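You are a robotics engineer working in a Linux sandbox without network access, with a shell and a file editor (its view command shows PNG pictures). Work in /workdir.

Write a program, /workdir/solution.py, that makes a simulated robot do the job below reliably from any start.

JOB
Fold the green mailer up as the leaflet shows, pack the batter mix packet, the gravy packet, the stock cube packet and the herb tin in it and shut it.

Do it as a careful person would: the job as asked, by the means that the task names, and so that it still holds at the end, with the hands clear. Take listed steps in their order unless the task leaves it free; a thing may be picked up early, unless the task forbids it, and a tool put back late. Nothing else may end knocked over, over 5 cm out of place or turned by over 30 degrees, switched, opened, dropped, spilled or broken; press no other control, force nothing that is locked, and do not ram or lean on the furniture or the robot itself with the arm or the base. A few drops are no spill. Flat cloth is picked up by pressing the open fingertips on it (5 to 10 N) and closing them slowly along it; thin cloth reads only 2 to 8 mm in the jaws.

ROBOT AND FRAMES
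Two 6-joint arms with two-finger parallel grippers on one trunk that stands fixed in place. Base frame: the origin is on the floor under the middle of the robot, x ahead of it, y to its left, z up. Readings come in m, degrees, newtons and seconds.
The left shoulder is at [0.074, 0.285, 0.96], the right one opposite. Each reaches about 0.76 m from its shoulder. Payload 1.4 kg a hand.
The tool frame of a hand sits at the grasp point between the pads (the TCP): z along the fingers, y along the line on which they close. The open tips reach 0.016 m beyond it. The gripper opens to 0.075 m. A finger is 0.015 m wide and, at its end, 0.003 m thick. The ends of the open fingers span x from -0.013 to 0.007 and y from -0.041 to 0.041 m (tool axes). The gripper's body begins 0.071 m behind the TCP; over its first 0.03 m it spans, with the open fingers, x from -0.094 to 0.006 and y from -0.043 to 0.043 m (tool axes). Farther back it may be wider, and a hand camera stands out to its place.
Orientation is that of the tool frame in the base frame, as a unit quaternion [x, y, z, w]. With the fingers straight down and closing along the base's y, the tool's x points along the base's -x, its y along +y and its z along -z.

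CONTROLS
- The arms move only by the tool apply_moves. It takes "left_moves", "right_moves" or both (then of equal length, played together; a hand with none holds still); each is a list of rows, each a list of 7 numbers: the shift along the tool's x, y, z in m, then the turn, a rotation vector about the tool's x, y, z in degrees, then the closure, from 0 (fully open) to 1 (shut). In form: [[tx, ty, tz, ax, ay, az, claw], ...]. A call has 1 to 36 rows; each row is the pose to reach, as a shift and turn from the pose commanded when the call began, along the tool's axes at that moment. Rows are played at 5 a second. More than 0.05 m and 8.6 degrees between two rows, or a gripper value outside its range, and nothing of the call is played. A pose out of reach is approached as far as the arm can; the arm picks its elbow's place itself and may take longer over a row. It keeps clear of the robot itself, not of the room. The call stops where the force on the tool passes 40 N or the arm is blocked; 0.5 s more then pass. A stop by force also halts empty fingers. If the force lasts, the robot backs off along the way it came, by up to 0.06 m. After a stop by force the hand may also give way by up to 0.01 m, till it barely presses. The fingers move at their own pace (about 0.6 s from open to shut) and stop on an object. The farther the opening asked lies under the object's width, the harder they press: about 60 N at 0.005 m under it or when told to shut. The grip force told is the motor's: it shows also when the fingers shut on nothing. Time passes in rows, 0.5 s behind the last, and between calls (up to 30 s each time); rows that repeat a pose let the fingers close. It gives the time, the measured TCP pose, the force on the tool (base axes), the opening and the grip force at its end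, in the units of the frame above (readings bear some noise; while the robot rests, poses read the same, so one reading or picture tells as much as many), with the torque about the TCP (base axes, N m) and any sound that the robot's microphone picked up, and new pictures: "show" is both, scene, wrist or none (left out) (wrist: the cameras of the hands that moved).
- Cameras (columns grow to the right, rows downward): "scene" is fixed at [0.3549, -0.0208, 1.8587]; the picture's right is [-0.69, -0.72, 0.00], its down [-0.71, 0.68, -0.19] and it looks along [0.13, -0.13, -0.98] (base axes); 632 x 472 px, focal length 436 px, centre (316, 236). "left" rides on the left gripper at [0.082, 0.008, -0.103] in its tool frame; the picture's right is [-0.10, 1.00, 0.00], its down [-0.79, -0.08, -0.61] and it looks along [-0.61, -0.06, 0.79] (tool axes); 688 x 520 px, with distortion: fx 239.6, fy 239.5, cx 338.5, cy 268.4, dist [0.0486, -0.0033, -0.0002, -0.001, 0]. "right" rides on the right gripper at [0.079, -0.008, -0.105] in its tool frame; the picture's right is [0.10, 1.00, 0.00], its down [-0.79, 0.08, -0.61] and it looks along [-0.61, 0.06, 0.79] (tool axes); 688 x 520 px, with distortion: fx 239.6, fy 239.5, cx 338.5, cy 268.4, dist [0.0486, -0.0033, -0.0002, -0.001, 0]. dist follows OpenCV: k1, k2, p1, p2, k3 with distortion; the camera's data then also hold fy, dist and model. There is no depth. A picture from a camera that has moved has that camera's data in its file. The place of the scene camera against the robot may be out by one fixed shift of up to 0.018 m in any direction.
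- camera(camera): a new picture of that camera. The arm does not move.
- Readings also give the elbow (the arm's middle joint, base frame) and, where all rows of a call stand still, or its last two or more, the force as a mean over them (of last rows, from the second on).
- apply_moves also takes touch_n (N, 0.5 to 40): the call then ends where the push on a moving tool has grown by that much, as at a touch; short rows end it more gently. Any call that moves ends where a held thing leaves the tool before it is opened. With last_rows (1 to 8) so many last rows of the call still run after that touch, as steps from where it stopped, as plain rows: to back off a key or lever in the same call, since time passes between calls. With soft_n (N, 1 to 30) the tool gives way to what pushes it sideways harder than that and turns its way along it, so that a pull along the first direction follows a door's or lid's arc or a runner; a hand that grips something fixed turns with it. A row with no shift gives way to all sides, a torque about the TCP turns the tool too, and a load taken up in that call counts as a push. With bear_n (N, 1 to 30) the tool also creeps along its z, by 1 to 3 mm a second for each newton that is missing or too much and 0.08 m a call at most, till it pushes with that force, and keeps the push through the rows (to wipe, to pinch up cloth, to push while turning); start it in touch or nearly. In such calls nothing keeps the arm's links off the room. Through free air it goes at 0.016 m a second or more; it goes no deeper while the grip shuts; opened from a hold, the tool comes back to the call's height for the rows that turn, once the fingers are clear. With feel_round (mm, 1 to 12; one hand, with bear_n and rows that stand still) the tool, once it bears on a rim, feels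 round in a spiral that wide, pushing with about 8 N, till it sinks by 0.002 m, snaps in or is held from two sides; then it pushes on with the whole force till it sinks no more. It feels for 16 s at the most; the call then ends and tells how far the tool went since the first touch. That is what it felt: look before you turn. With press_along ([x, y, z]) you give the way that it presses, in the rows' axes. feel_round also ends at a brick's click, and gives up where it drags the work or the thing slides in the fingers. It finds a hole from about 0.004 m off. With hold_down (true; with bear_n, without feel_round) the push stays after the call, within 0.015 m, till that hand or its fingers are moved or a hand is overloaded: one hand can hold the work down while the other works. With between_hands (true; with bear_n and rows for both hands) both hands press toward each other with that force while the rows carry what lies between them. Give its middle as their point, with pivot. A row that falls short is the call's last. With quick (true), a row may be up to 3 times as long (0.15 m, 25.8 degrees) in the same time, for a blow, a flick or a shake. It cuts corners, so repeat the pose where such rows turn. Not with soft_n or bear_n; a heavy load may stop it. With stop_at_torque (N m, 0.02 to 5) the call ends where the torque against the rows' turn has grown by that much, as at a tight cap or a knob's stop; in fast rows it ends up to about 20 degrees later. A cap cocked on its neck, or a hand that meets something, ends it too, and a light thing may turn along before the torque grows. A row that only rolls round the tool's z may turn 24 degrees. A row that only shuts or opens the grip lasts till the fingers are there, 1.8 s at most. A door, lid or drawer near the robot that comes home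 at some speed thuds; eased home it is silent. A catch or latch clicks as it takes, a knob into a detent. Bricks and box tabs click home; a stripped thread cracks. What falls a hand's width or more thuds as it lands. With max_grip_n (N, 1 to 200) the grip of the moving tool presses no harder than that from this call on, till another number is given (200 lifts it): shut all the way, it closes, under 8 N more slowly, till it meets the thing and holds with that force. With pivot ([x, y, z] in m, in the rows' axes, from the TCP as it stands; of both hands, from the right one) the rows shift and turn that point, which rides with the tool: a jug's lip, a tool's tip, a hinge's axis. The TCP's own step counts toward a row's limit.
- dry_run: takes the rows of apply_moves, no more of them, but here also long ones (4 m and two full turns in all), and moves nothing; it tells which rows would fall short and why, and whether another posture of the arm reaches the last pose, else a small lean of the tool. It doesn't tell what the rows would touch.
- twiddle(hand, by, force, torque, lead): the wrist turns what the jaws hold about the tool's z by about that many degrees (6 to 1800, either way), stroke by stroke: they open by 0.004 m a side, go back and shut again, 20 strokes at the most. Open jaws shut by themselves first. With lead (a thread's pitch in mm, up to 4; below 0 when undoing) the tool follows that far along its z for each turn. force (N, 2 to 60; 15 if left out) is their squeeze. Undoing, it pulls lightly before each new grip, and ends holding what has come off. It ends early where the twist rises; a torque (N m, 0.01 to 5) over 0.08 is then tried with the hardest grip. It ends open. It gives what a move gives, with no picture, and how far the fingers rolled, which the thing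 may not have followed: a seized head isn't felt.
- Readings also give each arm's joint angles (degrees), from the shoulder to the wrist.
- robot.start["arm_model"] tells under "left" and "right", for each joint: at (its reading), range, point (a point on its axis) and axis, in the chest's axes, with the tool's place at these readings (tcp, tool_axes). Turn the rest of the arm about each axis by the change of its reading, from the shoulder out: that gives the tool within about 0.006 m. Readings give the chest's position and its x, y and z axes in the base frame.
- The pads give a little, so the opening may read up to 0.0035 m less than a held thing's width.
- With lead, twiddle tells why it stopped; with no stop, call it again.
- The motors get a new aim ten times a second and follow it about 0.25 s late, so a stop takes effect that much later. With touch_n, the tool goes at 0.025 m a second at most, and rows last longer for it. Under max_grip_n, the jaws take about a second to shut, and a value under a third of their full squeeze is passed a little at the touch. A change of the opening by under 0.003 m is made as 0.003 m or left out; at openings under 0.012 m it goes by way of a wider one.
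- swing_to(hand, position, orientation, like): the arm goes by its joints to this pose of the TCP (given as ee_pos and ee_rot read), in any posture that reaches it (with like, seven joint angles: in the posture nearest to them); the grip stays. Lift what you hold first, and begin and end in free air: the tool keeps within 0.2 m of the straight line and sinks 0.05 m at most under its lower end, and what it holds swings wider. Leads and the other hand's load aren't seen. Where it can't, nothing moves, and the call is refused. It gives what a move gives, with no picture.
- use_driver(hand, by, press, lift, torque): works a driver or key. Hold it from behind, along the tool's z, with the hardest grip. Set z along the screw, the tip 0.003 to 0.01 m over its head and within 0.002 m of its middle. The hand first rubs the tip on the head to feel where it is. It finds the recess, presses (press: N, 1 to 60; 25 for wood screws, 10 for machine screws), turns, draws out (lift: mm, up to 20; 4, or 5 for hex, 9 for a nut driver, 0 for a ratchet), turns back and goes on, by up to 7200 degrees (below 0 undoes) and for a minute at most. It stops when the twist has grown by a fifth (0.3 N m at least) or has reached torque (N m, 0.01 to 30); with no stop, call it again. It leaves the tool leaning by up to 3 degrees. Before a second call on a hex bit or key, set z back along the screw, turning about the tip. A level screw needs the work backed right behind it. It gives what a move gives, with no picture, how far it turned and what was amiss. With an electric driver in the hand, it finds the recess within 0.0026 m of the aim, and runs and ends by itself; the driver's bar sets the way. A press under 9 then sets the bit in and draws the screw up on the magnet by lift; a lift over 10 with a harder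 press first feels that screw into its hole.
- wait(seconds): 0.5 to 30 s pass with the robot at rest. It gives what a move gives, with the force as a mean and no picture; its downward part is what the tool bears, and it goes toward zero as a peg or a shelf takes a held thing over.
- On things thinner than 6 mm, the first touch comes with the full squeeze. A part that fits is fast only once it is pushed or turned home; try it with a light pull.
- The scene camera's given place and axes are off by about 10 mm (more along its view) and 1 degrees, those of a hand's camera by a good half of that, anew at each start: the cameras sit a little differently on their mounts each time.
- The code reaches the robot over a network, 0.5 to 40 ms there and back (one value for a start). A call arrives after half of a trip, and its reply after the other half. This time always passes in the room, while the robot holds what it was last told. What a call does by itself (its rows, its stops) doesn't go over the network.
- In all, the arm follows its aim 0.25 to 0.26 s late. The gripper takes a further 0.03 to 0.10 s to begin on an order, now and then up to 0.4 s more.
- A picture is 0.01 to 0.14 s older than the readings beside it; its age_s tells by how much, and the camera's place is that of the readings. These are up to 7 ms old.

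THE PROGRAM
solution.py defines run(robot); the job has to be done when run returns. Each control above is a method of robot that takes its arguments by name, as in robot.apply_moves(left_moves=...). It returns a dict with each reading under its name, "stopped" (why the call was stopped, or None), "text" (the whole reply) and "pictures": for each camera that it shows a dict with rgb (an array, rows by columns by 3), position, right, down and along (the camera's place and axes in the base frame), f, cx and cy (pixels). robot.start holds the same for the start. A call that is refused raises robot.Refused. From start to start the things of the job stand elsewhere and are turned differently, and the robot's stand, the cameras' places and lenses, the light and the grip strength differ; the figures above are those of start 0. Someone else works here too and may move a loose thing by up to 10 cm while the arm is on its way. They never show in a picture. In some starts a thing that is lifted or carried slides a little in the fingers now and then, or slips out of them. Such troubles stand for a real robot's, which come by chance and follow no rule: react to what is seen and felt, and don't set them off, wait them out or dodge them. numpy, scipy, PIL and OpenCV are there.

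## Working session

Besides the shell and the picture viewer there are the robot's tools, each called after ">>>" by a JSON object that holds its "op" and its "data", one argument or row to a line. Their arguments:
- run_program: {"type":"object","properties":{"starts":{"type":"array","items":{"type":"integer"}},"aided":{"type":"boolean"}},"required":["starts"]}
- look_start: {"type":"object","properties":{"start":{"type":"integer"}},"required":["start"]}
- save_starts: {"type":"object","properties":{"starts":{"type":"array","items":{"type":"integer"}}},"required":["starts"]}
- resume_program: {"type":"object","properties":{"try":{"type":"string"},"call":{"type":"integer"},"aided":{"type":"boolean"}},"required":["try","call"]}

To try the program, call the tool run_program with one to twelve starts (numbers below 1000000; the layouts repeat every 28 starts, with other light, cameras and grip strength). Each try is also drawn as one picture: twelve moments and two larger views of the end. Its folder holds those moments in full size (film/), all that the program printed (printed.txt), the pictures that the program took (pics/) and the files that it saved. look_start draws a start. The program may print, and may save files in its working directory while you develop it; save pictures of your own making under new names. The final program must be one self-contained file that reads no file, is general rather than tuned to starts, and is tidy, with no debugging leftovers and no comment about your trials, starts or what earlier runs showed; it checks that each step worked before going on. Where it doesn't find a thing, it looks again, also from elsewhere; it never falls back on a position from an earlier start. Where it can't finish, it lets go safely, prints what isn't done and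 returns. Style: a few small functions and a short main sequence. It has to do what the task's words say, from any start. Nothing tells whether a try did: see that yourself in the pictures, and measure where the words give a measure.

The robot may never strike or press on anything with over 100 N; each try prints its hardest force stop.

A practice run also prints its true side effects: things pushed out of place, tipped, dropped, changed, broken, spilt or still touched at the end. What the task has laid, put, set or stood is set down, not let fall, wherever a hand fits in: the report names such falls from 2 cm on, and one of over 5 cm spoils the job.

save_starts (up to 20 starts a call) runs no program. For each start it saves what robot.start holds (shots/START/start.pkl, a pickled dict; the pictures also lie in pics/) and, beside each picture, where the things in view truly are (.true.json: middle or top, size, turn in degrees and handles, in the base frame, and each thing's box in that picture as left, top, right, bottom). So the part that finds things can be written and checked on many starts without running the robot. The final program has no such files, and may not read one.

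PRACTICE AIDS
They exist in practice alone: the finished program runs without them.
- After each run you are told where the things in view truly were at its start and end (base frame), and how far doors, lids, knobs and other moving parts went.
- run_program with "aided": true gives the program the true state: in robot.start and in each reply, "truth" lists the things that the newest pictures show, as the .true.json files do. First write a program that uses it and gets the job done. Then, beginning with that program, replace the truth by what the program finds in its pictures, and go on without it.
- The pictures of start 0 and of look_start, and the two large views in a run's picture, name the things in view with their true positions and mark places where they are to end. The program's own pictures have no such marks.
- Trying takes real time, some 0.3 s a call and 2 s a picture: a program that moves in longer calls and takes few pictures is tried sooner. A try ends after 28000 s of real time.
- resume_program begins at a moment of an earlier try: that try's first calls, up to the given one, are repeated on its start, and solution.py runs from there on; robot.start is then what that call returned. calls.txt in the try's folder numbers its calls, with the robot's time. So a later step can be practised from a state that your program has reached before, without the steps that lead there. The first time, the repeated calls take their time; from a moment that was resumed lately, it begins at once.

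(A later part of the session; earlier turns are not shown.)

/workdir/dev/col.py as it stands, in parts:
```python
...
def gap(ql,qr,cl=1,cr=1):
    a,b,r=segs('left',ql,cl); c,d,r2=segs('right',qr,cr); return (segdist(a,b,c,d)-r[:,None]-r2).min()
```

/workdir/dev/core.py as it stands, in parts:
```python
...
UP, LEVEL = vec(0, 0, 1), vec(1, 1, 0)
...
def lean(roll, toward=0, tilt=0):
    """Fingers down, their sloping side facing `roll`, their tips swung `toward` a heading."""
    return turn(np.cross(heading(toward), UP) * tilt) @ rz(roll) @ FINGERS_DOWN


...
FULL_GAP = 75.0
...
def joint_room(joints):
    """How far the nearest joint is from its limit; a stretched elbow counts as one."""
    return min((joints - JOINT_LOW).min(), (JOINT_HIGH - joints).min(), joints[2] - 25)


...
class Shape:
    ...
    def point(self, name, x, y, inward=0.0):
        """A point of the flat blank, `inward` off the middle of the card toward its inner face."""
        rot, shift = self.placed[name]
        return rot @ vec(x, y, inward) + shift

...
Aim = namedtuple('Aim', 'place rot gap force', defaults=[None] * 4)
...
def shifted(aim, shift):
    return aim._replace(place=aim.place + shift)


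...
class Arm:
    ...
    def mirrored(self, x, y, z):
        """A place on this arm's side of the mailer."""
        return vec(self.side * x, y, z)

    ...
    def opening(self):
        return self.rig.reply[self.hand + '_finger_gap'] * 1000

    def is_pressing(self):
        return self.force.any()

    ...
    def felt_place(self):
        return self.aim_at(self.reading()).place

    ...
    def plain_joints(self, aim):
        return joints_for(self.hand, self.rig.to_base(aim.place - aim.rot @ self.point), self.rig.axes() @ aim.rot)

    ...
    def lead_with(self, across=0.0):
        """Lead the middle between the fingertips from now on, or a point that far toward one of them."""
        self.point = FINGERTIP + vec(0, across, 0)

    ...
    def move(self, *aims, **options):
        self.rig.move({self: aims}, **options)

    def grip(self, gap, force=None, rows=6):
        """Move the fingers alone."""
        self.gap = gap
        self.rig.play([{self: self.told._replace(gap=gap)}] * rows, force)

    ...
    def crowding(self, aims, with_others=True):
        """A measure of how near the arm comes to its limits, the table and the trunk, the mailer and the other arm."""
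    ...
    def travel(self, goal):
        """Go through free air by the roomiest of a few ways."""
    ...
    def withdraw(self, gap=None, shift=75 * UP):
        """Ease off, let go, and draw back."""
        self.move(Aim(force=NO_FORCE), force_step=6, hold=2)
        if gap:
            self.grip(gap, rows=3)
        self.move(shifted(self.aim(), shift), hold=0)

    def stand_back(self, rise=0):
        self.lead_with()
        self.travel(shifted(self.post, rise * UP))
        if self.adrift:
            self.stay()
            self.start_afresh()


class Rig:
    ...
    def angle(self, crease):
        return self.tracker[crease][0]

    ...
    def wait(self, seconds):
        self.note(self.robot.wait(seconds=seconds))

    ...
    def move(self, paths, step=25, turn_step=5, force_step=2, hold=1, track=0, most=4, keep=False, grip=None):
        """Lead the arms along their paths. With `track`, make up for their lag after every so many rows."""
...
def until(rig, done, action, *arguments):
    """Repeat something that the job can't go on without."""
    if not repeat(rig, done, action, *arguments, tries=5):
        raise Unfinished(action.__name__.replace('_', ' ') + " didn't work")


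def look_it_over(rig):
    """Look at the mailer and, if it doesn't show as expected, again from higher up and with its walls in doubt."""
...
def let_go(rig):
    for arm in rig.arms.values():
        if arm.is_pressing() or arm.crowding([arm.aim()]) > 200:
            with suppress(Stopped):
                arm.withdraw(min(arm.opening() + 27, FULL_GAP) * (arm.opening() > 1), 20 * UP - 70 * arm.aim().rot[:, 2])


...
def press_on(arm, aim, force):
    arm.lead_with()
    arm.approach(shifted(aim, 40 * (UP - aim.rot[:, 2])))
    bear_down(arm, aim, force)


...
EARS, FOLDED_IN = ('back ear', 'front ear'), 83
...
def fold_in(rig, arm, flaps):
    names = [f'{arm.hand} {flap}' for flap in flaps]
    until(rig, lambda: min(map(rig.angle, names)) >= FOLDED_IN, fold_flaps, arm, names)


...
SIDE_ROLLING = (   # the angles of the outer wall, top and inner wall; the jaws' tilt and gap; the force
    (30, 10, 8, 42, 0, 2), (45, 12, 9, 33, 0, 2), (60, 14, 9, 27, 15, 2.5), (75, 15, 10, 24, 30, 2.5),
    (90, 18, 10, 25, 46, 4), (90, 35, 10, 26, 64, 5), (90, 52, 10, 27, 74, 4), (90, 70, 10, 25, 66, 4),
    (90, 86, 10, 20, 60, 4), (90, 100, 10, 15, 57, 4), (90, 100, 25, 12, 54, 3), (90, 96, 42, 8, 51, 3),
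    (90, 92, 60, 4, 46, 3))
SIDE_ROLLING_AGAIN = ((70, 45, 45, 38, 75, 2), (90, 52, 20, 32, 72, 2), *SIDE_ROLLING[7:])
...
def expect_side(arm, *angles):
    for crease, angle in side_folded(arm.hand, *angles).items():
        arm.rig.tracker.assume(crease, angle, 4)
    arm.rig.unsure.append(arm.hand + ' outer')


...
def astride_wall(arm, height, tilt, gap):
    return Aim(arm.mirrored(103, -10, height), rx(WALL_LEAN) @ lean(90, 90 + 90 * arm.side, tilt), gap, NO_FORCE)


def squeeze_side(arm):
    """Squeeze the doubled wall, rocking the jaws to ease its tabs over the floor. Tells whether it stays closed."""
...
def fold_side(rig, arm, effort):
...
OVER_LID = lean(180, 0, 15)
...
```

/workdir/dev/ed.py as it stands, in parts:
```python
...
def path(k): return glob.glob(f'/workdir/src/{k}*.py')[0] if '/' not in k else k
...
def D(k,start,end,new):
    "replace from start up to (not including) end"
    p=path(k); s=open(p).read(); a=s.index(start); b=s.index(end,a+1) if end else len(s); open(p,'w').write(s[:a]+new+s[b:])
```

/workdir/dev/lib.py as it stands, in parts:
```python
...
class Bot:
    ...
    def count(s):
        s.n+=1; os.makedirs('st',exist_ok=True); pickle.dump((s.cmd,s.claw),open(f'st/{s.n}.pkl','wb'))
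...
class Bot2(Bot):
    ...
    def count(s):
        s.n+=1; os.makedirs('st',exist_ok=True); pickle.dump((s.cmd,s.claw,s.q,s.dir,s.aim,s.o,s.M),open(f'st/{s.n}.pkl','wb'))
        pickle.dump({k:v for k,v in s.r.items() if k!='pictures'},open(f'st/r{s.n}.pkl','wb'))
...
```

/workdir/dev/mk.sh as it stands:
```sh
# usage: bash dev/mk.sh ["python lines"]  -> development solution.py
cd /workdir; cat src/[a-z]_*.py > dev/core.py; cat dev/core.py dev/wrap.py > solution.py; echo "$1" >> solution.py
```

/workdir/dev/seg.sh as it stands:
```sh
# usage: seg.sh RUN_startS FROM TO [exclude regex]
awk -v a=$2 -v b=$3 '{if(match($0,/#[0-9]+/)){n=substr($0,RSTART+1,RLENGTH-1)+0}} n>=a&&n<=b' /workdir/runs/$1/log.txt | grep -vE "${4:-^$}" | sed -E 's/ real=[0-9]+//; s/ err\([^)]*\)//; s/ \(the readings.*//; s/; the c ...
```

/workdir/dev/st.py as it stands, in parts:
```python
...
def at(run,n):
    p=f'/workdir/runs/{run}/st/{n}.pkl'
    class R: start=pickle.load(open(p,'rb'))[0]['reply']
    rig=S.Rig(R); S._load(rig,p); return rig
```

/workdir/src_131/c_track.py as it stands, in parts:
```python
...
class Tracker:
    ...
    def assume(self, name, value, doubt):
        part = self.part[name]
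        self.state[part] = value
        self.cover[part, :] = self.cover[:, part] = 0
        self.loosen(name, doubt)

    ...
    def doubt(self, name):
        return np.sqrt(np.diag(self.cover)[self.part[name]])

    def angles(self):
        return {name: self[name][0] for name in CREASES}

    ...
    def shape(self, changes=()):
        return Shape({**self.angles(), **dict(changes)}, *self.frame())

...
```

```bash
cd /workdir; bash dev/seg.sh 131_start60 904 915; for s in 69 82 77 60 84 87 91 92 93 95; do echo -n "$s: "; awk '/fold the lid/{p=1} p' runs/131_start$s/log.txt | grep -oE " (RW|LW|Tk|Lid)=[-0-9]+" | tr -d '\n' | sed 's/Lid/L/g; s/Tk/T/g'; echo; done; for s in 69 82 77 60 84 87 91 92 93 95; do grep -B2 -A1 "heard" runs/131_start$s/log.txt | grep -vE "heard|^--" | sed -E 's/ F\([^)]*\)//; s/ [lr]\([^)]*\)//; s/ M\+\([^)]*\)//; s/ [LR][FB]e=[0-9]+//g; s/#[0-9]+ //; s/_side//' | tr '\n' '|'; echo; done
```

```text
#904 swing_lid_shut l(17 -67 62) e(-8 -2 -6) F(0 0 8) g75 Lid=91 Tk=89 
#906 withdraw<swing_lid_shut l(21 -61 204) e(-4 4 -4) F(0 0 -1) g75 Lid=88 Tk=92 
#913 LOOK slr 0.84 at(389 182 -90) Lid~87/88 Tk~95/92
== #913 END t=1242
69:  L=2 RW=85 RW=51 RW=44 L=-8 RW=161 RW=93 L=-2 LW=86 LW=50 T=-9 LW=44 L=-6 LW=154 LW=89 L=-1 T=11 L=-3 T=88 T=61 L=-1 T=48 T=143 L=4 L=69 T=116 L=86 T=93 L=91 T=89
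82:  RW=84 RW=50 RW=43 L=-7 RW=151 RW=87 L=-2 L=-4 LW=87 LW=51 T=-6 LW=44 L=-1 L=-5 LW=151 LW=88 L=-1 T=10 L=-4 T=89 T=62 L=-1 T=46 T=141 L=7 L=64 T=124 RW=89 L=86 T=94 L=91 T=89
77:  RW=2 RW=84 RW=50 RW=43 L=-8 RW=157 RW=91 L=-2 L=-4 LW=86 LW=50 L=-1 T=-8 LW=44 L=-6 LW=157 LW=90 L=-1 T=10 T=86 T=59 T=48 T=138 L=4 T=144 L=66 T=119 L=86 T=93 L=91 T=89
60:  L=1 RW=84 RW=49 T=-4 RW=43 L=-7 RW=162 RW=94 L=-2 LW=86 LW=51 LW=44 L=-6 LW=155 LW=90 L=-1 T=10 L=-4 T=88 T=61 L=-1 T=45 L=-3 T=138 L=7 T=142 L=65 T=120 L=85 T=94 L=91 T=89 L=88 T=92
84:  RW=85 RW=51 RW=44 L=-7 RW=160 RW=92 L=-2 L=-5 LW=86 LW=52 T=-4 LW=44 L=-1 L=-5 LW=152 LW=88 L=-1 T=9 L=-6 T=90 L=-4 T=61 L=-1 T=47 L=-4 T=132 L=7 T=140 L=63 T=128 L=84 T=95 L=91 T=89
87:  L=1 RW=84 RW=50 T=-3 RW=43 L=-6 RW=151 RW=87 L=-1 LW=-1 L=-4 LW=85 LW=50 LW=43 L=-1 L=-6 LW=152 LW=88 L=-1 T=8 T=85 T=59 T=47 L=-3 T=142 L=3 L=64 T=124 RW=89 L=86 T=93 L=91 T=89
91:  RW=2 RW=85 RW=51 RW=44 L=-4 RW=158 RW=91 L=0 L=-3 LW=85 LW=50 L=0 T=-7 LW=43 L=-4 LW=150 LW=87 L=1 T=6 L=-1 T=85 T=58 T=44 RW=94 RW=91 L=1 L=-2 T=144 L=4 L=60 T=128 L=86 T=94 LW=89 L=91 T=89
92:  RW=84 RW=50 RW=43 L=-7 RW=151 RW=88 L=-2 L=-4 LW=86 LW=50 T=-8 LW=43 L=-1 L=-5 LW=151 LW=87 L=-1 T=10 L=-4 T=88 T=62 L=-1 T=45 L=-3 T=143 L=3 L=58 T=134 L=84 T=95 L=91 T=89
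93:  RW=2 RW=85 RW=51 RW=44 L=-7 RW=155 RW=90 L=-1 LW=86 LW=50 T=-9 LW=44 L=-5 LW=151 LW=88 L=-1 T=9 T=84 T=58 T=44 T=143 L=3 L=60 T=129 L=86 T=93 L=91 T=89
95:  L=1 RW=84 RW=50 T=-5 RW=43 L=-7 RW=152 RW=88 L=-1 LW=85 LW=50 LW=43 L=-6 LW=152 LW=88 L=-1 T=9 L=-6 T=92 T=64 L=-0 T=46 L=-4 T=140 L=5 T=143 L=63 T=128 L=84 T=95 L=91 T=89
squeeze e(-9 3 3) g31 RI=54 |grip e(-5 3 3) g22 RT=90 RI=73|squeeze e(1 2 1) g11 RT=80 RI=100 |squeeze e(6 2 0) g31 LI=54 |grip e(2 2 0) g24 LT=93 LI=68|squeeze e(-6 -2 -1) g12 LT=80 LI=100 |
squeeze e(-10 2 3) g32 RI=52 |grip e(-5 2 3) g21 RT=90 RI=72|squeeze e(1 1 2) g12 RT=80 RI=100 |squeeze e(5 2 1) g32 LI=52 |grip e(2 2 1) g24 LT=96 LI=65|squeeze e(-6 -1 0) g12 LT=80 LI=100 |
grip e(-1 3 0) g15 RI=97|grip e(1 3 0) g9 RI=108|squeeze e(1 0 4) g11 RT=80 RI=100 |squeeze e(7 1 0) g31 LI=54 |grip e(4 1 1) g24 LT=95 LI=66|squeeze e(-4 -1 0) g12 LT=81 LI=99 |
squeeze e(-9 2 2) g31 RI=56 |grip e(-6 2 2) g22 RT=88 RI=76|squeeze e(1 2 1) g12 RT=80 RI=100 |squeeze e(6 5 2) g32 LT=93 LI=59 |grip e(4 5 2) g22 LO=90 LI=67|squeeze e(-4 1 0) g12 LT=80 LI=100 |
squeeze e(-5 1 -1) g32 RT=72 RI=85 |grip e(4 0 -1) g10 RO=90 RT=70 RI=110|squeeze e(4 0 -1) g12 RT=80 RI=100 |grip e(-4 2 0) g19|squeeze e(0 1 -1) g19 |grip e(-3 0 -1) g9|
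squeeze e(0 0 2) g12 RT=79 RI=101 |grip e(1 1 3) g19 RI=100|squeeze e(0 0 -2) g19 RT=81 |squeeze e(6 0 0) g32 |grip e(2 0 0) g24 LT=90 LI=73|squeeze e(-5 -2 0) g12 LT=80 LI=100 |
grip e(2 -3 -1) g19 RT=78 RI=102|squeeze e(0 2 -1) g19 RT=80 RI=99 |grip e(2 1 -1) g10|squeeze e(5 0 0) g32 LI=55 |grip e(2 0 0) g23 LT=91 LI=71|squeeze e(-6 -2 -1) g12 LT=80 LI=101 |
squeeze e(-9 4 3) g32 RT=87 |grip e(-5 4 3) g20 RO=90 RT=89 RI=74|squeeze e(1 3 2) g11 RT=82 RI=98 |squeeze e(7 1 1) g33 LI=53 |grip e(3 1 1) g23 LT=92 LI=70|squeeze e(-4 -1 -1) g12 LT=81 LI=99 |
squeeze e(-8 2 1) g31 RI=55 |grip e(-4 1 1) g21 RT=88 RI=75|squeeze e(2 1 0) g12 RT=80 RI=101 |squeeze e(3 2 1) g30 LT=96 |grip e(1 2 1) g23 LO=90 LT=93 LI=68|squeeze e(-7 0 0) g12 LT=80 LI=100 |
grip e(0 1 -1) g14 RT=71 RI=102|grip e(2 0 -1) g9 RI=111|squeeze e(1 -2 3) g12 RT=80 RI=100 |squeeze e(5 5 1) g31 LI=54 |grip e(2 5 1) g22 LT=92 LI=70|squeeze e(-4 2 0) g12 LT=80 LI=100 |
```

View /workdir/runs/131_start60/film.png

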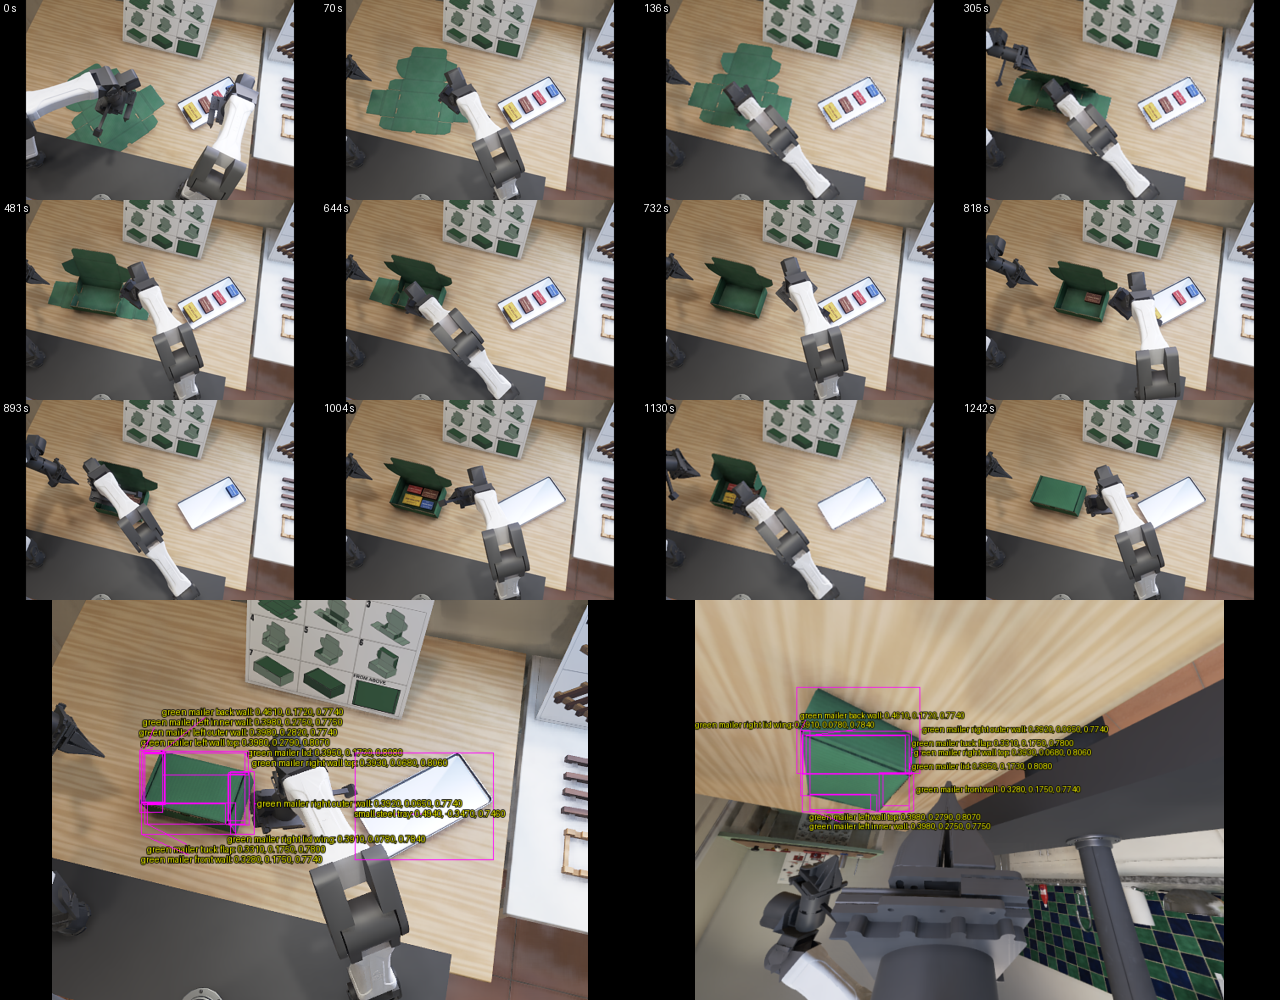

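```bash
cd /workdir; X='travel|withdraw|bear|press_on|grip_front| grip |LOOK [lr] '; awk '/set_back right 0/&&!q{p=1;q=1} /fold_side right 1/{p=0} p' runs/131_start84/log.txt | grep -vE "$X" | cut -c1-130; echo; awk '/fold_flaps right 0/&&!q{p=1;q=1} /crease_side right/{p=0} p' runs/131_start77/log.txt | grep -vE "$X" | sed -E 's/ err\([^)]*\)//; s/ F\([^)]*\)//' | cut -c1-130; for s in 69 82 77 84 87 91 92 93 95; do grep "LOOK slr" runs/131_start$s/log.txt | tail -1 | grep -oE "Lid~.*" | tr '\n' '|'; done
```

```text
== #348 set_back right 0 t=501 real=894
#353 set_back r(123 130 113) e(1 1 -3) F(1 -1 0) g0 
#358 set_back r(121 85 128) e(0 1 0) F(-1 3 0) g0 
#359 set_back r(203 102 141) e(2 6 -2) F(-2 2 1) g0 B=87 
#362 LOOK sr 0.78 at(386 190 -86) err(-5 13 2) B~86/87
#365 roll_side r(256 -39 46) e(1 -4 -1) F(0 0 0) g0 
#375 roll_side r(138 -12 105) e(5 -3 -3) F(1 -1 -1) g30 RO=81 RT=4 
#383 roll_side r(106 -8 32) e(3 3 3) F(0 -3 3) g46 RO=90 RT=99 RI=52 
#384 squeeze_side r(95 -7 31) e(-8 3 3) F(2 -2 1) g32 
#386 squeeze_side r(106 -9 34) e(3 1 4) F(6 -2 1) g12 RT=70 RI=110 
#389 squeeze_side r(102 -8 38) e(-1 2 2) F(-2 2 -1) g19 
#391 fold_side r(106 -8 36) e(3 2 6) F(-1 2 1) g9 
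#397 LOOK sr 0.71 at(387 191 -87) err(-4 14 1) RO~52/52

== #219 fold_flaps right 0 t=306 real=462
#230 fold_flap r(142 124 23) e(1 -2 -1) g0 
#244 fold_flap r(76 55 20) e(12 6 -4) g0 M+(-11 13 7 t1) LFe=-22 RBe=112 RW=11 
#246 fold_flap r(119 30 21) e(5 7 -3) g0 M+(5 -8 -4 t0) RBe=70 RW=-0 
#247 fold_flap r(139 10 95) e(-3 6 3) g0 RBe=64 
#251 fold_flap r(145 -130 22) e(3 -1 -2) g0 
#259 fold_flap r(65 -38 29) e(-3 6 3) g0 RFe=152 
#261 fold_flap r(115 -23 23) e(1 1 -4) g0 RFe=96 
#262 fold_flap r(142 -23 95) e(1 1 -5) g0 RFe=88 
#270 LOOK slr 0.83 at(385 172 -87) LFe~-21/-23 RFe~89/88 RBe~65/64
== #270 fold_flaps right 1 t=378 real=625
#280 fold_flap r(157 46 23) e(0 -2 -1) g0 
#288 fold_flap r(64 53 23) e(1 1 -1) g0 B=80 RBe=161 
#290 fold_flap r(119 29 22) e(6 5 -3) g0 RFe=70 RBe=93 
#291 fold_flap r(140 10 95) e(-2 5 2) g0 
#299 LOOK slr 0.88 at(385 172 -87) LFe~-22/-23 RFe~90/70 RBe~95/93
== #299 fold_flaps left 0 t=422 real=709
#309 fold_flap l(-141 130 23) e(0 -1 -1) g0 
#323 fold_flap l(-68 53 31) e(0 6 3) g0 B=77 LBe=160 
#325 fold_flap l(-117 32 31) e(-3 4 0) g0 LBe=92 
#326 fold_flap l(-134 3 98) e(0 2 -1) g0 
#330 fold_flap l(-143 -124 25) e(1 -2 -1) g0 
   !#338 GAP 7
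#338 fold_flap l(-66 -39 28) e(1 5 2) g0 LFe=156 
   !#339 GAP 7
#340 fold_flap l(-112 -26 26) e(2 -2 -1) g0 LFe=96 
#341 fold_flap l(-122 -22 105) e(1 2 -1) g0 LFe=90 
#349 LOOK slr 0.84 at(386 170 -87) LFe~88/90 LBe~92/92 RFe~73/70
== #349 STEP fold the side walls t=481 real=857
== #349 fold_side right 0 t=481 real=857
== #349 fold_flaps right 0 t=481 real=857
#360 fold_flap r(155 -44 25) e(2 -3 -2) g0 
#368 fold_flap r(63 -39 30) e(-5 5 3) g0 RFe=153 
#370 fold_flap r(114 -23 24) e(0 1 -3) g0 RFe=93 
#371 fold_flap r(143 -24 95) e(1 0 -5) g0 RFe=91 
#379 LOOK slr 0.87 at(390 171 -86) LFe~82/83 RFe~93/91
Lid~88/91 Tk~94/89|Lid~87/91 Tk~93/89|Lid~87/91 Tk~96/89|Lid~88/91 Tk~92/89|Lid~87/91 Tk~93/89|Lid~88/91 Tk~92/89|Lid~87/91 Tk~89/89|Lid~88/91 Tk~90/89|Lid~88/91 Tk~91/89|
```

```bash
cd /workdir; cat src/f_pack.py
```

```text
# ---------------------------------------------------------------- finding the things to pack

Item = namedtuple('Item', 'name size pinkness warmth slot')
ITEMS = (
    Item('gravy packet', (75, 42, 21), (0.1, 0.42), (-0.12, 9), (42, 33)),
    Item('stock cube packet', (70, 34, 19), (0.33, 9), (0.1, 9), (-44, 35)),
    Item('batter mix packet', (85, 48, 22), (-9, -0.12), (0.14, 9), (-37, -22)),
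    Item('herb tin', (58, 40, 20), (0, 9), (-9, -0.31), (50, -24)),
)
CELL = 1.5
Top = namedtuple('Top', 'place rot size score', defaults=[np.eye(3), None, 0])


def likeness(view, lens, item, plane, reach, strictness=0):
    """A map of a plane: 1 where the picture has the item's colour, and -1 where it hasn't."""
    cells = np.dstack(np.meshgrid(*(np.arange(-half, half + 0.1, CELL) for half in reach)))
    pixels = np.float32(view.pixels(lens, plane.place + cells @ plane.rot.T[:2]))
    unlettered = cv2.morphologyEx(cv2.remap(view.rgb, pixels, None, cv2.INTER_LINEAR), cv2.MORPH_OPEN,
                                  cv2.getStructuringElement(cv2.MORPH_ELLIPSE, (7, 7)))
    red, green, blue = cv2.split(np.log(unlettered + np.float32(15 + 0.23 * np.percentile(unlettered, 85))))
    margins = [np.minimum(tint - low, high - tint) for tint, (low, high) in
               ((red - 2 * green + blue, item.pinkness), (red - blue, item.warmth))]
    return np.clip((np.minimum(*margins) - strictness) / 0.04, -1, 1)


def stencil(size, yaw, eye):
    """Plus on an item's top and minus round it, leaving out where the eye sees its sides and their mirror image."""
    top = vec((1, 1), (-1, 1), (-1, -1), (1, -1)) * size[:2] / 2 @ rz(-yaw)[:2, :2]
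    mirrored = top + np.clip((eye[:2] - top) * 2 * size[2] / (eye[2] + 2 * size[2]), -45, 45)
    on_top, outline = np.zeros((2, 141, 141), np.float32)
    for picture, corners in ((on_top, top), (outline, np.r_[top, mirrored])):
        cv2.fillConvexPoly(picture, cv2.convexHull(np.int32((corners / CELL + 70) * 16)), 1, shift=4)
    ring = cv2.dilate(outline, np.ones((11, 11))) - outline
    return (on_top / on_top.sum() - ring / ring.sum()) / 2


def fit_top(view, lens, item, top, reach):
    """Move and turn an item's top, within reach, to where it suits the picture best."""
    for reach, yaws in ((reach, range(-90, 90, 10)), ((24, 24), range(-20, 21))):
        maps, fits = [likeness(view, lens, item, top, vec(*reach) + 70 * CELL, level) for level in (0, 0.03, 0.06)], []
        for yaw in yaws:
            weights = stencil(top.size, yaw, (lens.eye - top.place) @ top.rot)
            for evidence in maps:
                _, score, _, cell = cv2.minMaxLoc(cv2.matchTemplate(evidence, weights, cv2.TM_CCORR))
                fits.append((score, yaw, cell))
        score, yaw, cell = max(fits)
        top = Top(top.place + top.rot[:, :2] @ (vec(*cell) * CELL - reach), top.rot @ rz(yaw), top.size, score)
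    return top


def find(rig, view, item, near, reach):
    """The top of an item that lies flat or stands on its long edge, if the picture shows it near a place."""
    length, width, height = item.size
    lying, standing = (fit_top(view, rig.lens(view), item, Top(vec(*near.place[:2], size[2] + 3), near.rot, size), reach)
                       for size in (item.size, (length, height, width)))
    if lying.score < 0.7 < standing.score and standing.score > lying.score + 0.17:
        return standing
    return lying if lying.score > 0.55 else None


LOOKOUTS = (((400, -130, 170), (60, 20, 15)), ((420, -280, 190), (0, 0, 0)), ((520, -200, 190), (20, 10, 35)),
            ((330, 0, 190), (50, 50, 15)), ((330, -420, 190), (-30, -30, 0)))


def search(rig, item, first=0):
    """Look for an item all over the table, from one place after another, asking less and less of how plainly it shows."""
    best, enough = Top(None), 0.86
    for place, leaning in LOOKOUTS[first:] + LOOKOUTS[:first]:
        rig.right.travel(rig.local(Aim(vec(*place), lean(*leaning), FULL_GAP)))
        for camera in ('right', 'scene'):
            top = find(rig, rig.view(camera), item, rig.local(Top(vec(500, -60, 0))), (300, 480))
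            if top and top.score > best.score:
                best = top
            if best.score > enough:
                return best
            enough -= 0.04
    raise Unfinished(f"the {item.name} isn't to be seen")


# ---------------------------------------------------------------- packing

EASY_REACH, SLOT_REACH = 535, 592


def astride_item(arm, place, rolls, crosswise, gap):
    """The jaws at a place, as near upright as the arm's reach and the room allow; None if it is out of reach."""
    def cost(option):
        tilt, cross, aim = option
        by_mailer = (arm.crowding([aim]) - arm.crowding([aim], False)) * (gap > 0)
        return abs(tilt - 12) + 3 * abs(cross) + (by_mailer + arm.crowding([shifted(aim, 60 * UP)], False)) / 10

    def in_reach(option):
        return all(joint_room(arm.plain_joints(shifted(option[2], height * UP))) > 4 for height in (0, 60))

    options = [(tilt, cross, Aim(place, turn(heading(roll) * cross) @ lean(roll, roll, tilt), gap))
               for roll in rolls for cross in crosswise for tilt in range(-12, 37, 4)]
    return min(filter(in_reach, options), key=cost, default=[None])[-1]


def hooking(arm, top):
    """The shut fingers laid over an item's far edge."""
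    yaw, (_, bearing) = atan(top.rot[1, 0], top.rot[0, 0]), arm.from_shoulder(top.place)
    quarters = round((bearing - yaw) / 90)
    away = np.clip(yaw + 90 * quarters, bearing - 15, bearing + 15)
    return Aim(top.place + heading(away) * (top.size[quarters % 2] / 2 + 11) - 5 * UP, lean(away + 85, away, 55), 0)


def taking(arm, top):
    """The open jaws astride an item or, if it is too far off for that, the shut ones behind it."""
    yaw = atan(top.rot[1, 0], top.rot[0, 0])
    place = vec(*top.place[:2], max(top.size[2] - 26, 4))
    return astride_item(arm, place, (yaw, yaw + 180), (-14, -8, -4, 0, 4, 8), max(top.size[1], 34) + 17) or hooking(arm, top)


def close_in(rig, item, top):
    """Go over an item till the hand's camera shows it right below. Gives its top and the aim that takes it."""
    for slack in (10, 13, 18, 24, 24):
        aim = taking(rig.right, top)
        rig.right.travel(shifted(aim, 25 * UP - (60 if is_inside(top) else 40) * aim.rot[:, 2]))
        last, top = top, find(rig, rig.view('right'), item, top, (150, 150))
        if not top:
            break
        if np.linalg.norm(top.place - last.place) < slack and abs(turn_between(last.rot, top.rot)[2]) < 0.8 * slack:
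            return top, Aim(aim.place + top.place - last.place, top.rot @ last.rot.T @ aim.rot, aim.gap)
    raise Stopped(f"the {item.name} isn't where it was seen")


def lower(arm, aim):
    """Go down along the fingers till they touch, or what they hold does. Gives their height."""
    arm.move(shifted(aim, 10 * UP - 28 * aim.rot[:, 2]), step=15, track=2, hold=3)
    arm.move(aim, Aim(force=-UP), step=6, track=2, most=1)
    return arm.felt_place()[2]


def draw_nearer(arm, aim):
    way = min(arm.from_shoulder(aim.place)[0] - EASY_REACH, 90) * unit(aim.rot[:, 2] * [-1, -1, 0])
    lower(arm, aim)
    arm.move(Aim(force=-2.5 * UP), Aim(aim.place + way), step=8, track=3, most=2)
    arm.withdraw()


def pick_up(arm, item, top, aim):
    """Take an item by its sides. If the jaws stay too wide, they hold the tray's rim too, and go again above that."""
    height = lower(arm, aim)
    arm.move(Aim(vec(*aim.place[:2], height + 2), force=NO_FORCE), keep=True)
    arm.grip(0, 12)
    if arm.opening() > top.size[1] + 2:
        arm.grip(aim.gap, rows=3)
        arm.move(Aim(vec(*aim.place[:2], min(height + 11, top.size[2] - 2))), track=2, hold=3)
        arm.grip(0)
    if not item.size[2] - 5 < arm.opening() < item.size[1] + 3:
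        raise Stopped(f'the jaws missed the {item.name}')
    arm.rig.set_in[item] = False
    arm.move(shifted(arm.aim(), -95 * aim.rot[:, 2] if is_inside(top) else 55 * UP), step=15)


def set_down(arm, aim):
    """Lower what the jaws hold, and let go if it rests on something low. Tells whether it was set down."""
    if lower(arm, aim) > 48 or not arm.is_carrying():
        return False
    arm.withdraw(arm.opening() + 10, -100 * aim.rot[:, 2])
    return True


def carry_in(rig, item):
    """Carry an item to its slot and set it down, the hand leaning away from the lid."""
    arm, slot = rig.right, vec(*item.slot, CARD + 1)
    if arm.from_shoulder(slot)[0] > SLOT_REACH:
        bring_to(rig, vec(rig.spot[0], 110, TABLE))
    aim = astride_item(arm, slot, [180], [-14 * (slot[1] > 0)], 0) or Aim(slot, lean(180, 150, 30), 0)
    for goal in (Aim(vec(min(arm.aim().place[0], 190), -10, 110), aim.rot, 0), shifted(aim, 10 * UP - 100 * aim.rot[:, 2])):
        arm.travel(goal)
        if not arm.is_carrying():
            return False
    rig.glance('right')
    return set_down(arm, aim)


def packing_spot(rig, aim):
    """The place nearest the right arm at which the mailer leaves that arm room for an aim."""
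    middles, radii = map(np.concatenate, zip(*(arm_balls('right', rig.right.plain_joints(shifted(aim, rise * UP)), aim.gap)
                                               for rise in (0, 60))))
    return max((vec(rig.spot[0], y, TABLE) for y in range(65, 250, 20)),
               key=lambda spot: min(45, *Shape(rig.tracker.angles(), spot, SQUARE_ON).distance(middles) - radii))


def look_inside(rig):
    rig.right.travel(Aim(vec(10, -10, 115), lean(180, 175, 14), FULL_GAP))
    return rig.glance('right')


def is_inside(top):
    return all(abs(top.place[:2]) < (100, 66))


def reach_for(rig, item, effort):
    """Find an item, bring it and the mailer within reach, and go over it."""
    top = item in rig.set_in and find(rig, look_inside(rig), item, Top(UP), (75, 51))
    if top and is_inside(top):
        return close_in(rig, item, top)
    for _ in range(4):
        top = search(rig, item, effort)
        spot = packing_spot(rig, taking(rig.right, top))
        if not lies_at(rig, spot) or not rig.set_in:
            bring_to(rig, spot)
            look_inside(rig)
            top = search(rig, item, effort)
        top, aim = close_in(rig, item, top)
        if aim.gap:
            return top, aim
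        draw_nearer(rig.right, aim)
    raise Stopped(f'the {item.name} is out of reach')


def pack_item(rig, item, effort):
    """Take an item to its slot. If it can't be set down there, put it back."""
    arm, (top, aim) = rig.right, reach_for(rig, item, effort)
    source = Aim(rig.to_base(aim.place) - TABLE * UP, rig.axes() @ aim.rot, 0)
    pick_up(arm, item, top, aim)
    try:
        rig.set_in[item] = carry_in(rig, item)
    finally:
        if arm.is_carrying():
            arm.move(Aim(vec(*arm.aim().place[:2], 115), force=NO_FORCE))
            arm.travel(shifted(rig.local(source), 110 * UP))
            set_down(arm, rig.local(source))
    if not rig.set_in[item]:
        raise Stopped(f"the {item.name} didn't get to its place")


def is_packed(rig, item):
    """Whether an item was set down in the mailer, and lies clear of where the wings and the tuck flap come down."""
    if not rig.set_in.get(item):
        return False
    view = look_inside(rig)
    top = find(rig, view, item, Top(UP), (75, 51))
    if top:
        half = abs(top.rot) @ top.size / 2
        return abs(top.place[0]) + half[0] < 91 and -58 < top.place[1] - half[1] < 50
    inside = likeness(view, rig.lens(view), item, Top(24 * UP), (96, 63))
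    return np.sum(inside > 0) * CELL ** 2 > 0.35 * item.size[0] * item.size[1]


def pack(rig):
    """Pack first what is easy to reach, and at the end see that none has been pushed aside."""
    def remoteness(item):
        aim = taking(rig.right, search(rig, item))
        return 0 if aim.gap else rig.right.from_shoulder(aim.place)[0]

    for item in [*sorted(ITEMS, key=remoteness), *ITEMS]:
        until(rig, lambda: is_packed(rig, item), pack_item, item)
    rig.right.stand_back()
    rig.spot = BEST_SPOT
```

```bash
cd /workdir; for d in runs/*; do f=$d/log.txt; [ -f $f ] && grep -q "END" $f && grep -q "Lid=9[01]" $f && echo -n "$(basename $d|sed 's/_start/:/') $(grep -oE ' Lid=[-0-9]+' $f | tail -1 | cut -c6-) | "; done; echo; ITEMS=1 bash dev/seg.sh 131_start60 560 915 | grep -oE "(batte|gravy|stock|herb )\([^)]*\)" | tail -6 | tr '\n' ' '; tail -12 runs/131_start60/calls.txt | cut -c1-200; ls runs/131_start60/film
```

```text
108:9 91 | 121:13 91 | 122:63 91 | 122:76 91 | 123:109 91 | 123:59 91 | 123:65 91 | 123:72 91 | 123:85 91 | 127:56 91 | 127:62 91 | 127:64 91 | 127:67 91 | 127:68 91 | 127:70 91 | 127:75 91 | 128:57 91 | 128:58 90 | 128:61 91 | 128:66 91 | 128:71 91 | 128:78 91 | 128:80 91 | 131:60 88 | 131:69 91 | 131:77 91 | 131:82 91 | 131:84 91 | 131:87 91 | 131:91 91 | 131:92 91 | 131:93 91 | 131:95 91 | 
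stock(427 210 13 89 1) herb (366 129 14 89 1) batte(376 204 14 89 0) gravy(426 133 14 89 0) stock(432 213 13 89 0) herb (371 131 13 90 0) 902 1221.4 s apply_moves
903 1225.4 s apply_moves
904 1227.8 s apply_moves
905 1229.1 s apply_moves
906 1230.9 s apply_moves
907 1232.4 s apply_moves
908 1233.8 s apply_moves
909 1236.4 s apply_moves
910 1241.8 s apply_moves
911 1241.8 s camera
912 1241.9 s camera
913 1241.9 s camera
00_0s.png
01_70s.png
02_136s.png
03_305s.png
04_481s.png
05_644s.png
06_732s.png
07_818s.png
08_893s.png
09_1004s.png
10_1130s.png
11_1242s.png
```

```bash
cd /workdir; grep -B1 -A2 "GAP" runs/131_start93/log.txt | cut -c1-120; for d in runs/12[378]_* runs/131_*; do [ $d != runs/131_start90 ] && grep -A3 GAP $d/log.txt | grep -oE "GAP -?[0-9]+|^#[0-9]+ [a-z_<]+ [lr]" | sed 's/^#[0-9]* //' | tr '\n' ' ' | cut -c1-200 | sed "s|^|$(basename $d): |"; done; cat dev/col.py | head -40
```

```text
#112 bear_down r(53 -12 -4) e(0 -2 -7) F(-2 2 20) g0 F=14 
   !#116 GAP 4
   !#117 GAP 4
#117 lift_front_edge l(-36 -77 48) e(0 7 0) F(-2 -4 -2) g75 F=69 
#118 lift_front_edge l(-34 -123 84) e(2 2 -2) F(-1 -1 -1) g74 F=34 
--
#138 raise_front l(-27 -116 26) e(2 5 1) F(1 -8 4) g75 
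   !#144 GAP 2
#148 raise_front l(-32 -18 28) e(-2 3 -2) F(-1 -6 13) g75 F=156 LFe=-60 RFe=-60 
#150 raise_front l(-28 -90 98) e(0 3 -3) F(-1 0 0) g75 F=90 LFe=-34 RFe=-31 
123_start101: GAP 1 lift_front_edge l lift_front_edge l lift_front_edge l GAP 5 lift_front_edge l lift_front_edge l lift_front_edge l 
123_start111: GAP 7 GAP 0 lift_front_edge l GAP 6 withdraw<let_go l GAP 6 travel<stand_back l GAP -10 lift_front_edge l GAP 6 lift_front_edge l lift_front_edge l lift_front_edge l 
123_start59: GAP 6 fold_flap l GAP 6 fold_flap l fold_flap l 
123_start66: GAP 4 GAP 4 GAP 4 GAP 4 travel<look_inside r GAP 4 withdraw<let_go l GAP 4 GAP 4 GAP 4 GAP 4 withdraw<let_go l 
123_start86: GAP 7 fold_flap l GAP 7 fold_flap l fold_flap l 
127_start75: GAP 6 lift_front_edge l lift_front_edge l GAP 3 raise_front l raise_front l GAP 8 GAP 0 GAP 0 fold_flap l GAP 0 fold_flap l fold_flap l GAP 1 GAP -1 GAP -1 fold_flap l GAP -1 fold_flap l fold_flap l G
128_start57: GAP 7 lift_front_edge l lift_front_edge l 
128_start77: GAP 6 raise_front l raise_front l 
128_start80: GAP 5 GAP 3 fold_flap l GAP 3 fold_flap l fold_flap l 
131_start77: GAP 6 raise_front l raise_front l GAP 7 fold_flap l GAP 7 fold_flap l fold_flap l GAP 5 GAP 5 fold_flap l GAP 5 fold_flap l fold_flap l 
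131_start93: GAP 4 GAP 4 lift_front_edge l lift_front_edge l GAP 2 raise_front l raise_front l 
import pickle
from kin import *
CAP,XC=pickle.load(open('/workdir/dev/caps.pkl','rb'))
def frames(h,q):
    P,A,tcp=chain(h); R=np.eye(3); t=np.zeros(3); out=[]
    for i in range(6):
        Ri=rod(A[i],np.radians(q[i]-Q0[i])); t=t+R@(P[i]-Ri@P[i]); R=R@Ri; out.append((R,R@P[i]+t))
    out[5]=(R@DOWN,R@tcp+t); return out
def segs(h,q,c):
    Fr=frames(h,q); A=[];B=[];r=[]
    for k,(l,_,_,_,f) in enumerate(CAP):
        a,b,rr=XC[7*k:7*k+3],XC[7*k+3:7*k+6],XC[7*k+6]; R,t=Fr[l]
        for s in ((1,-1) if f else (1 if h=='left' else -1,)):
            m=np.array([1,s,1]); o=np.array([0,f*s*0.0375*(1-c),0]); A.append(t+R@(a*m+o)); B.append(t+R@(b*m+o)); r.append(rr)
    return np.array(A),np.array(B),np.array(r)
def segdist(a,b,c,d):
    u=(b-a)[:,None]; v=(d-c)[None]; w=a[:,None]-c[None]
    A=(u*u).sum(-1)+1e-12;Bq=(u*v).sum(-1);C=(v*v).sum(-1)+1e-12;Dq=(u*w).sum(-1);E=(v*w).sum(-1)
    s=np.clip((Bq*E-C*Dq)/(A*C-Bq*Bq+1e-14),0,1); t=np.clip((Bq*s+E)/C,0,1); s=np.clip((Bq*t-Dq)/A,0,1)
    return np.linalg.norm(w+s[...,None]*u-t[...,None]*v,axis=-1)
def gap(ql,qr,cl=1,cr=1):
    a,b,r=segs('left',ql,cl); c,d,r2=segs('right',qr,cr); return (segdist(a,b,c,d)-r[:,None]-r2).min()
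```

```bash
cd /workdir/dev; cat > /tmp/e2.py <<'E'
import sys; sys.path.insert(0,'/workdir/dev')
from ed import *
D('e','def squeeze_side','def fold_side(','''def squeeze_side(rig, arm):
    """Squeeze the doubled wall, rocking the jaws till its tabs click into the floor. Tells whether it is closed."""
    arm.move(astride_wall(arm, 28, -4, 32), step=4)
    for squeeze in (25, 25, 32, 40, 25, 45) if arm.felt_place()[2] < 48 else ():
        arm.grip(0, squeeze, rows=4)
        arm.move(astride_wall(arm, 30, 11, 0), astride_wall(arm, 30, -10, 0), turn_step=2.5, hold=2)
        arm.grip(arm.opening() + 7, rows=3)
        arm.move(astride_wall(arm, 36, -1, arm.gap), step=10, track=2)
        arm.grip(0, 8)
        if arm.opening() < (11.5 if rig.clicks[arm.hand] >= 2 else 6.5):
            break
    return 6.5 < arm.opening() < 11.5


def press_side_home(rig, arm, effort):
    """Press on the inner edge of a doubled wall's top, so that its tabs sink into their slots."""
    let_go(rig)
    rig.right.stand_back(90)
    top = Aim(arm.mirrored(101 - 2 * (-1) ** effort, 0, 70), lean(0, 90 - 90 * arm.side, 8), 38)
    press_on(rig.left, top, 22 + 2 * effort)
    rig.left.withdraw()


''')
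R('e',"""    fold_in(rig, arm, EARS)
    until(rig, lambda: rig.angle(arm.hand + ' wing') < 7""","""    if not is_curled(arm):
        fold_in(rig, arm, EARS)
    until(rig, lambda: rig.angle(arm.hand + ' wing') < 7""",
"""and squeeze_side(arm):
        expect_side(arm, 90, 81, 98)
        if rig.clicks[arm.hand] < 2:
            arm.move(astride_wall(arm, 16, -5, 0), astride_wall(arm, 30, -1, 0), step=2)
""","""and squeeze_side(rig, arm):
        expect_side(arm, 90, 81, 98)
""",
'''def roll_side(rig, arm):''','''def is_curled(arm):
    return arm.rig.angle(arm.hand + ' top') + arm.rig.angle(arm.hand + ' inner') > 40


def roll_side(rig, arm):''',
"""    if top + inner < 40:
        rows, away = [(np.clip(outer - 14, 4.5, 28), 0, 0, 44), *SIDE_ROLLING], arm.mirrored(40, 0, 5)
    else:
        rows, away = [(outer - 5, top, inner, 45, FULL_GAP), *SIDE_ROLLING_AGAIN], arm.mirrored(30, 0, 30)
""","""    if is_curled(arm):
        rows, away = [(outer - 5, top, inner, 45, FULL_GAP), *SIDE_ROLLING_AGAIN], arm.mirrored(30, 0, 30)
    else:
        rows, away = [(np.clip(outer - 14, 4.5, 28), 0, 0, 44), *SIDE_ROLLING], arm.mirrored(40, 0, 5)
""",
'''again from higher up and with its walls in doubt."""
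    for rise in (0, 50, 100, 25):
        try:
            for arm in rig.arms.values():
                if not arm.is_pressing():
                    arm.stand_back(rise)
''','''again from farther off and with its walls in doubt."""
    arms = [rig.left, rig.right]
    for farther in (0, 45, 80, 20):
        try:
            for arm in arms:
                if not arm.is_pressing():
                    arm.stand_back(farther)
''',
"""            rig.unsure += ['back', 'front']
""","""            arms.reverse()
            rig.unsure += ['back', 'front']
""",
"""        press_on(arm, Aim(rig.shape().point('lid', 0, 245, -2), OVER_LID, 0), 18)
        return arm.withdraw()
""","""        return press_lid_home(rig)
""",
'''def swing_lid_shut(rig, effort):''','''def press_lid_home(rig):
    """Press on the lid near its tuck flap, and give its crease time to set."""
    press_on(rig.left, Aim(rig.shape().point('lid', 0, 243, -2), OVER_LID, 0), 15)
    rig.wait(4)
    rig.left.withdraw()


def swing_lid_shut(rig, effort):''',
"""    if arm.felt_place()[2] < 72:
        rig.tracker.assume('lid', 90, 1)
    arm.withdraw(shift=140 * UP)
    rig.right.withdraw()
""","""    is_down = arm.felt_place()[2] < 72
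    arm.withdraw(shift=140 * UP)
    rig.right.withdraw()
    if is_down:
        rig.tracker.assume('lid', 90, 1)
""",
"""> 80, swing_lid_shut)
""","""> 80, swing_lid_shut)
    with suppress(Stopped):
        press_lid_home(rig)
    let_go(rig)
    look_it_over(rig)
""")
R('e',"""    is_down = arm.felt_place()[2] < 72
    arm.withdraw(shift=140 * UP)
    rig.right.withdraw()
    if is_down:
        rig.tracker.assume('lid', 90, 1)
""","""    if arm.felt_place()[2] < 72:
        rig.tracker.assume('lid', 90, 1)
    arm.withdraw(shift=140 * UP)
    rig.right.withdraw()
""")
R('d',"""    def stand_back(self, rise=0):
        self.lead_with()
        self.travel(shifted(self.post, rise * UP))""","""    def stand_back(self, farther=0):
        self.lead_with()
        self.travel(shifted(self.post, farther * self.mirrored(1, 0, 0.7)))""")
E
python3 /tmp/e2.py; cd /workdir; grep -n "stand_back(" src/*.py | grep -v "stand_back()"; bash dev/mk.sh ""; cat > /tmp/t2.py <<'E'
import sys; sys.path.insert(0,'/workdir/dev')
from st import *
from col import gap
rig=at('131_start90',410)
L,Rr=rig.left,rig.right
for far in (0,45,90,130):
    pr=S.shifted(Rr.post,far*Rr.mirrored(1,0,.7)); jr=Rr.plain_joints(pr)
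    pl=S.shifted(L.post,far*L.mirrored(1,0,.7))
    top=S.Aim(Rr.mirrored(101,0,70),S.lean(0,0,8),38)
    print(far,[round(1000*gap(L.plain_joints(S.shifted(top,h*S.UP)),jr)) for h in (0,40,80)],S.joint_room(jr),S.joint_room(L.plain_joints(pl)),[round(S.joint_room(Rr.plain_joints(S.shifted(p,far*Rr.mirrored(1,0,.7))))) for p in (S.WATCHING_WING,S.WATCHING_LID)],Rr.crowding([pr]),L.crowding([pl]))
print(L.plain_joints(top))
rig=at('131_start79',419); print(rig.tracker.angles())
E
python3 /tmp/t2.py; sed -n '/^def likely_folds/,/^class Tracker/p' src/c_track.py
```

```text
src/d_rig.py:198:    def stand_back(self, farther=0):
src/e_fold.py:44:                    arm.stand_back(farther)
src/e_fold.py:568:    rig.right.stand_back(90)
0 [-4, 4, 8] 52.9809687134219 17.392953151007248 [24, 30] 1.0 1.0
45 [37, 32, 29] 44.730923965835245 4.417560841315705 [31, 20] 1.0 1.6784707471377387
90 [78, 74, 73] 34.980442544150435 -9.699644077687879 [38, 10] 1.0 393.0
130 [119, 116, 110] 25.314367112455727 -27.16556369905321 [28, 0] 1.0 393.0
[ 36.   32.7  97.4  45.   83.6 -52.6]
{'front': np.float64(90.49089221209854), 'back': np.float64(88.33844913530143), 'lid': np.float64(-0.09605195231790135), 'tuck': np.float64(1.7548308290509393), 'left front ear': np.float64(92.07861848471936), 'left back ear': np.float64(92.19476629409225), 'left wing': np.float64(26.507339342072655), 'left outer': np.float64(-1.1322918720502884), 'left top': np.float64(0.7974557336988802), 'left inner': np.float64(0.39304213419901424), 'right front ear': np.float64(89.17058293502171), 'right back ear': np.float64(92.56421649559702), 'right wing': np.float64(1.233872946977819), 'right outer': np.float64(52.54329264443438), 'right top': np.float64(74.5974719923726), 'right inner': np.float64(96.08425176000694)}
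def likely_folds(crease):
    if crease == 'lid':
        return [{'lid': lid, 'tuck': tuck} for lid in range(-10, 91, 4) for tuck in (50, 70, 90)]
    if 'outer' not in crease:
        return [{crease: angle} for angle in range(-50, 120, 4)]
    curls = [(outer, *curl) for outer in range(0, 70, 4) for curl in ((0, 0), (26, 0), (55, 3), (55, 50))] + [(90, 80, 99)]
    return [side_folded(crease.split()[0], *angles) for angles in curls]


class Tracker:
```

```bash
cd /workdir; cat > dev/names.py <<'E'
"""undefined and unused global names in the core"""
import ast,builtins,symtable,sys
s=open('/workdir/dev/core.py').read(); top=symtable.symtable(s,'c','exec')
defined={x.get_name() for x in top.get_symbols() if x.is_assigned() or x.is_imported()}; used=set()
def walk(t):
    for x in t.get_symbols():
        if x.is_referenced() and (t is top or x.is_global()): used.add(x.get_name())
        if t.get_type()=='function' and x.is_local() and not x.is_referenced() and x.get_name() not in('_','self','.0') and not any(x.get_name() in fr(c) for c in t.get_children()): print('unused local',t.get_name(),x.get_name())
    for c in t.get_children(): walk(c)
def fr(t): return {x.get_name() for x in t.get_symbols() if x.is_free()}
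walk(top)
print('undefined',used-defined-set(dir(builtins))); print('unused',defined-used-{'run'})
T=ast.parse(s); attrs={n.attr for n in ast.walk(T) if isinstance(n,ast.Attribute) and isinstance(n.ctx,ast.Load)}
print('unused methods',[f.name for c in T.body if isinstance(c,ast.ClassDef) for f in c.body if isinstance(f,ast.FunctionDef) and f.name not in attrs and not f.name.startswith('__')])
print('longest line',max(map(len,s.split('\n'))),'lines',s.count('\n'))
E
bash dev/mk.sh "STOP=r'^(?!slide|lift_front|pack).* 4\$'"; python3 dev/names.py; rm -rf src_132; cp -r src src_132
```

```text
unused local arm_balls gap
unused local arm_balls s
unused local make_rim number
unused local outlines name
unused local __init__ reply
unused local in_rows k
unused local in_rows n
unused local play wanted
unused local slide_blank effort
unused local lead rot
unused local genexpr notch
unused local carrying held
unused local swing_lid_shut effort
unused local fit_top view
unused local fit_top item
unused local astride_item place
unused local astride_item crosswise
undefined set()
unused {'bound', 'name'}
unused methods ['doubt']
longest line 132 lines 1950
```

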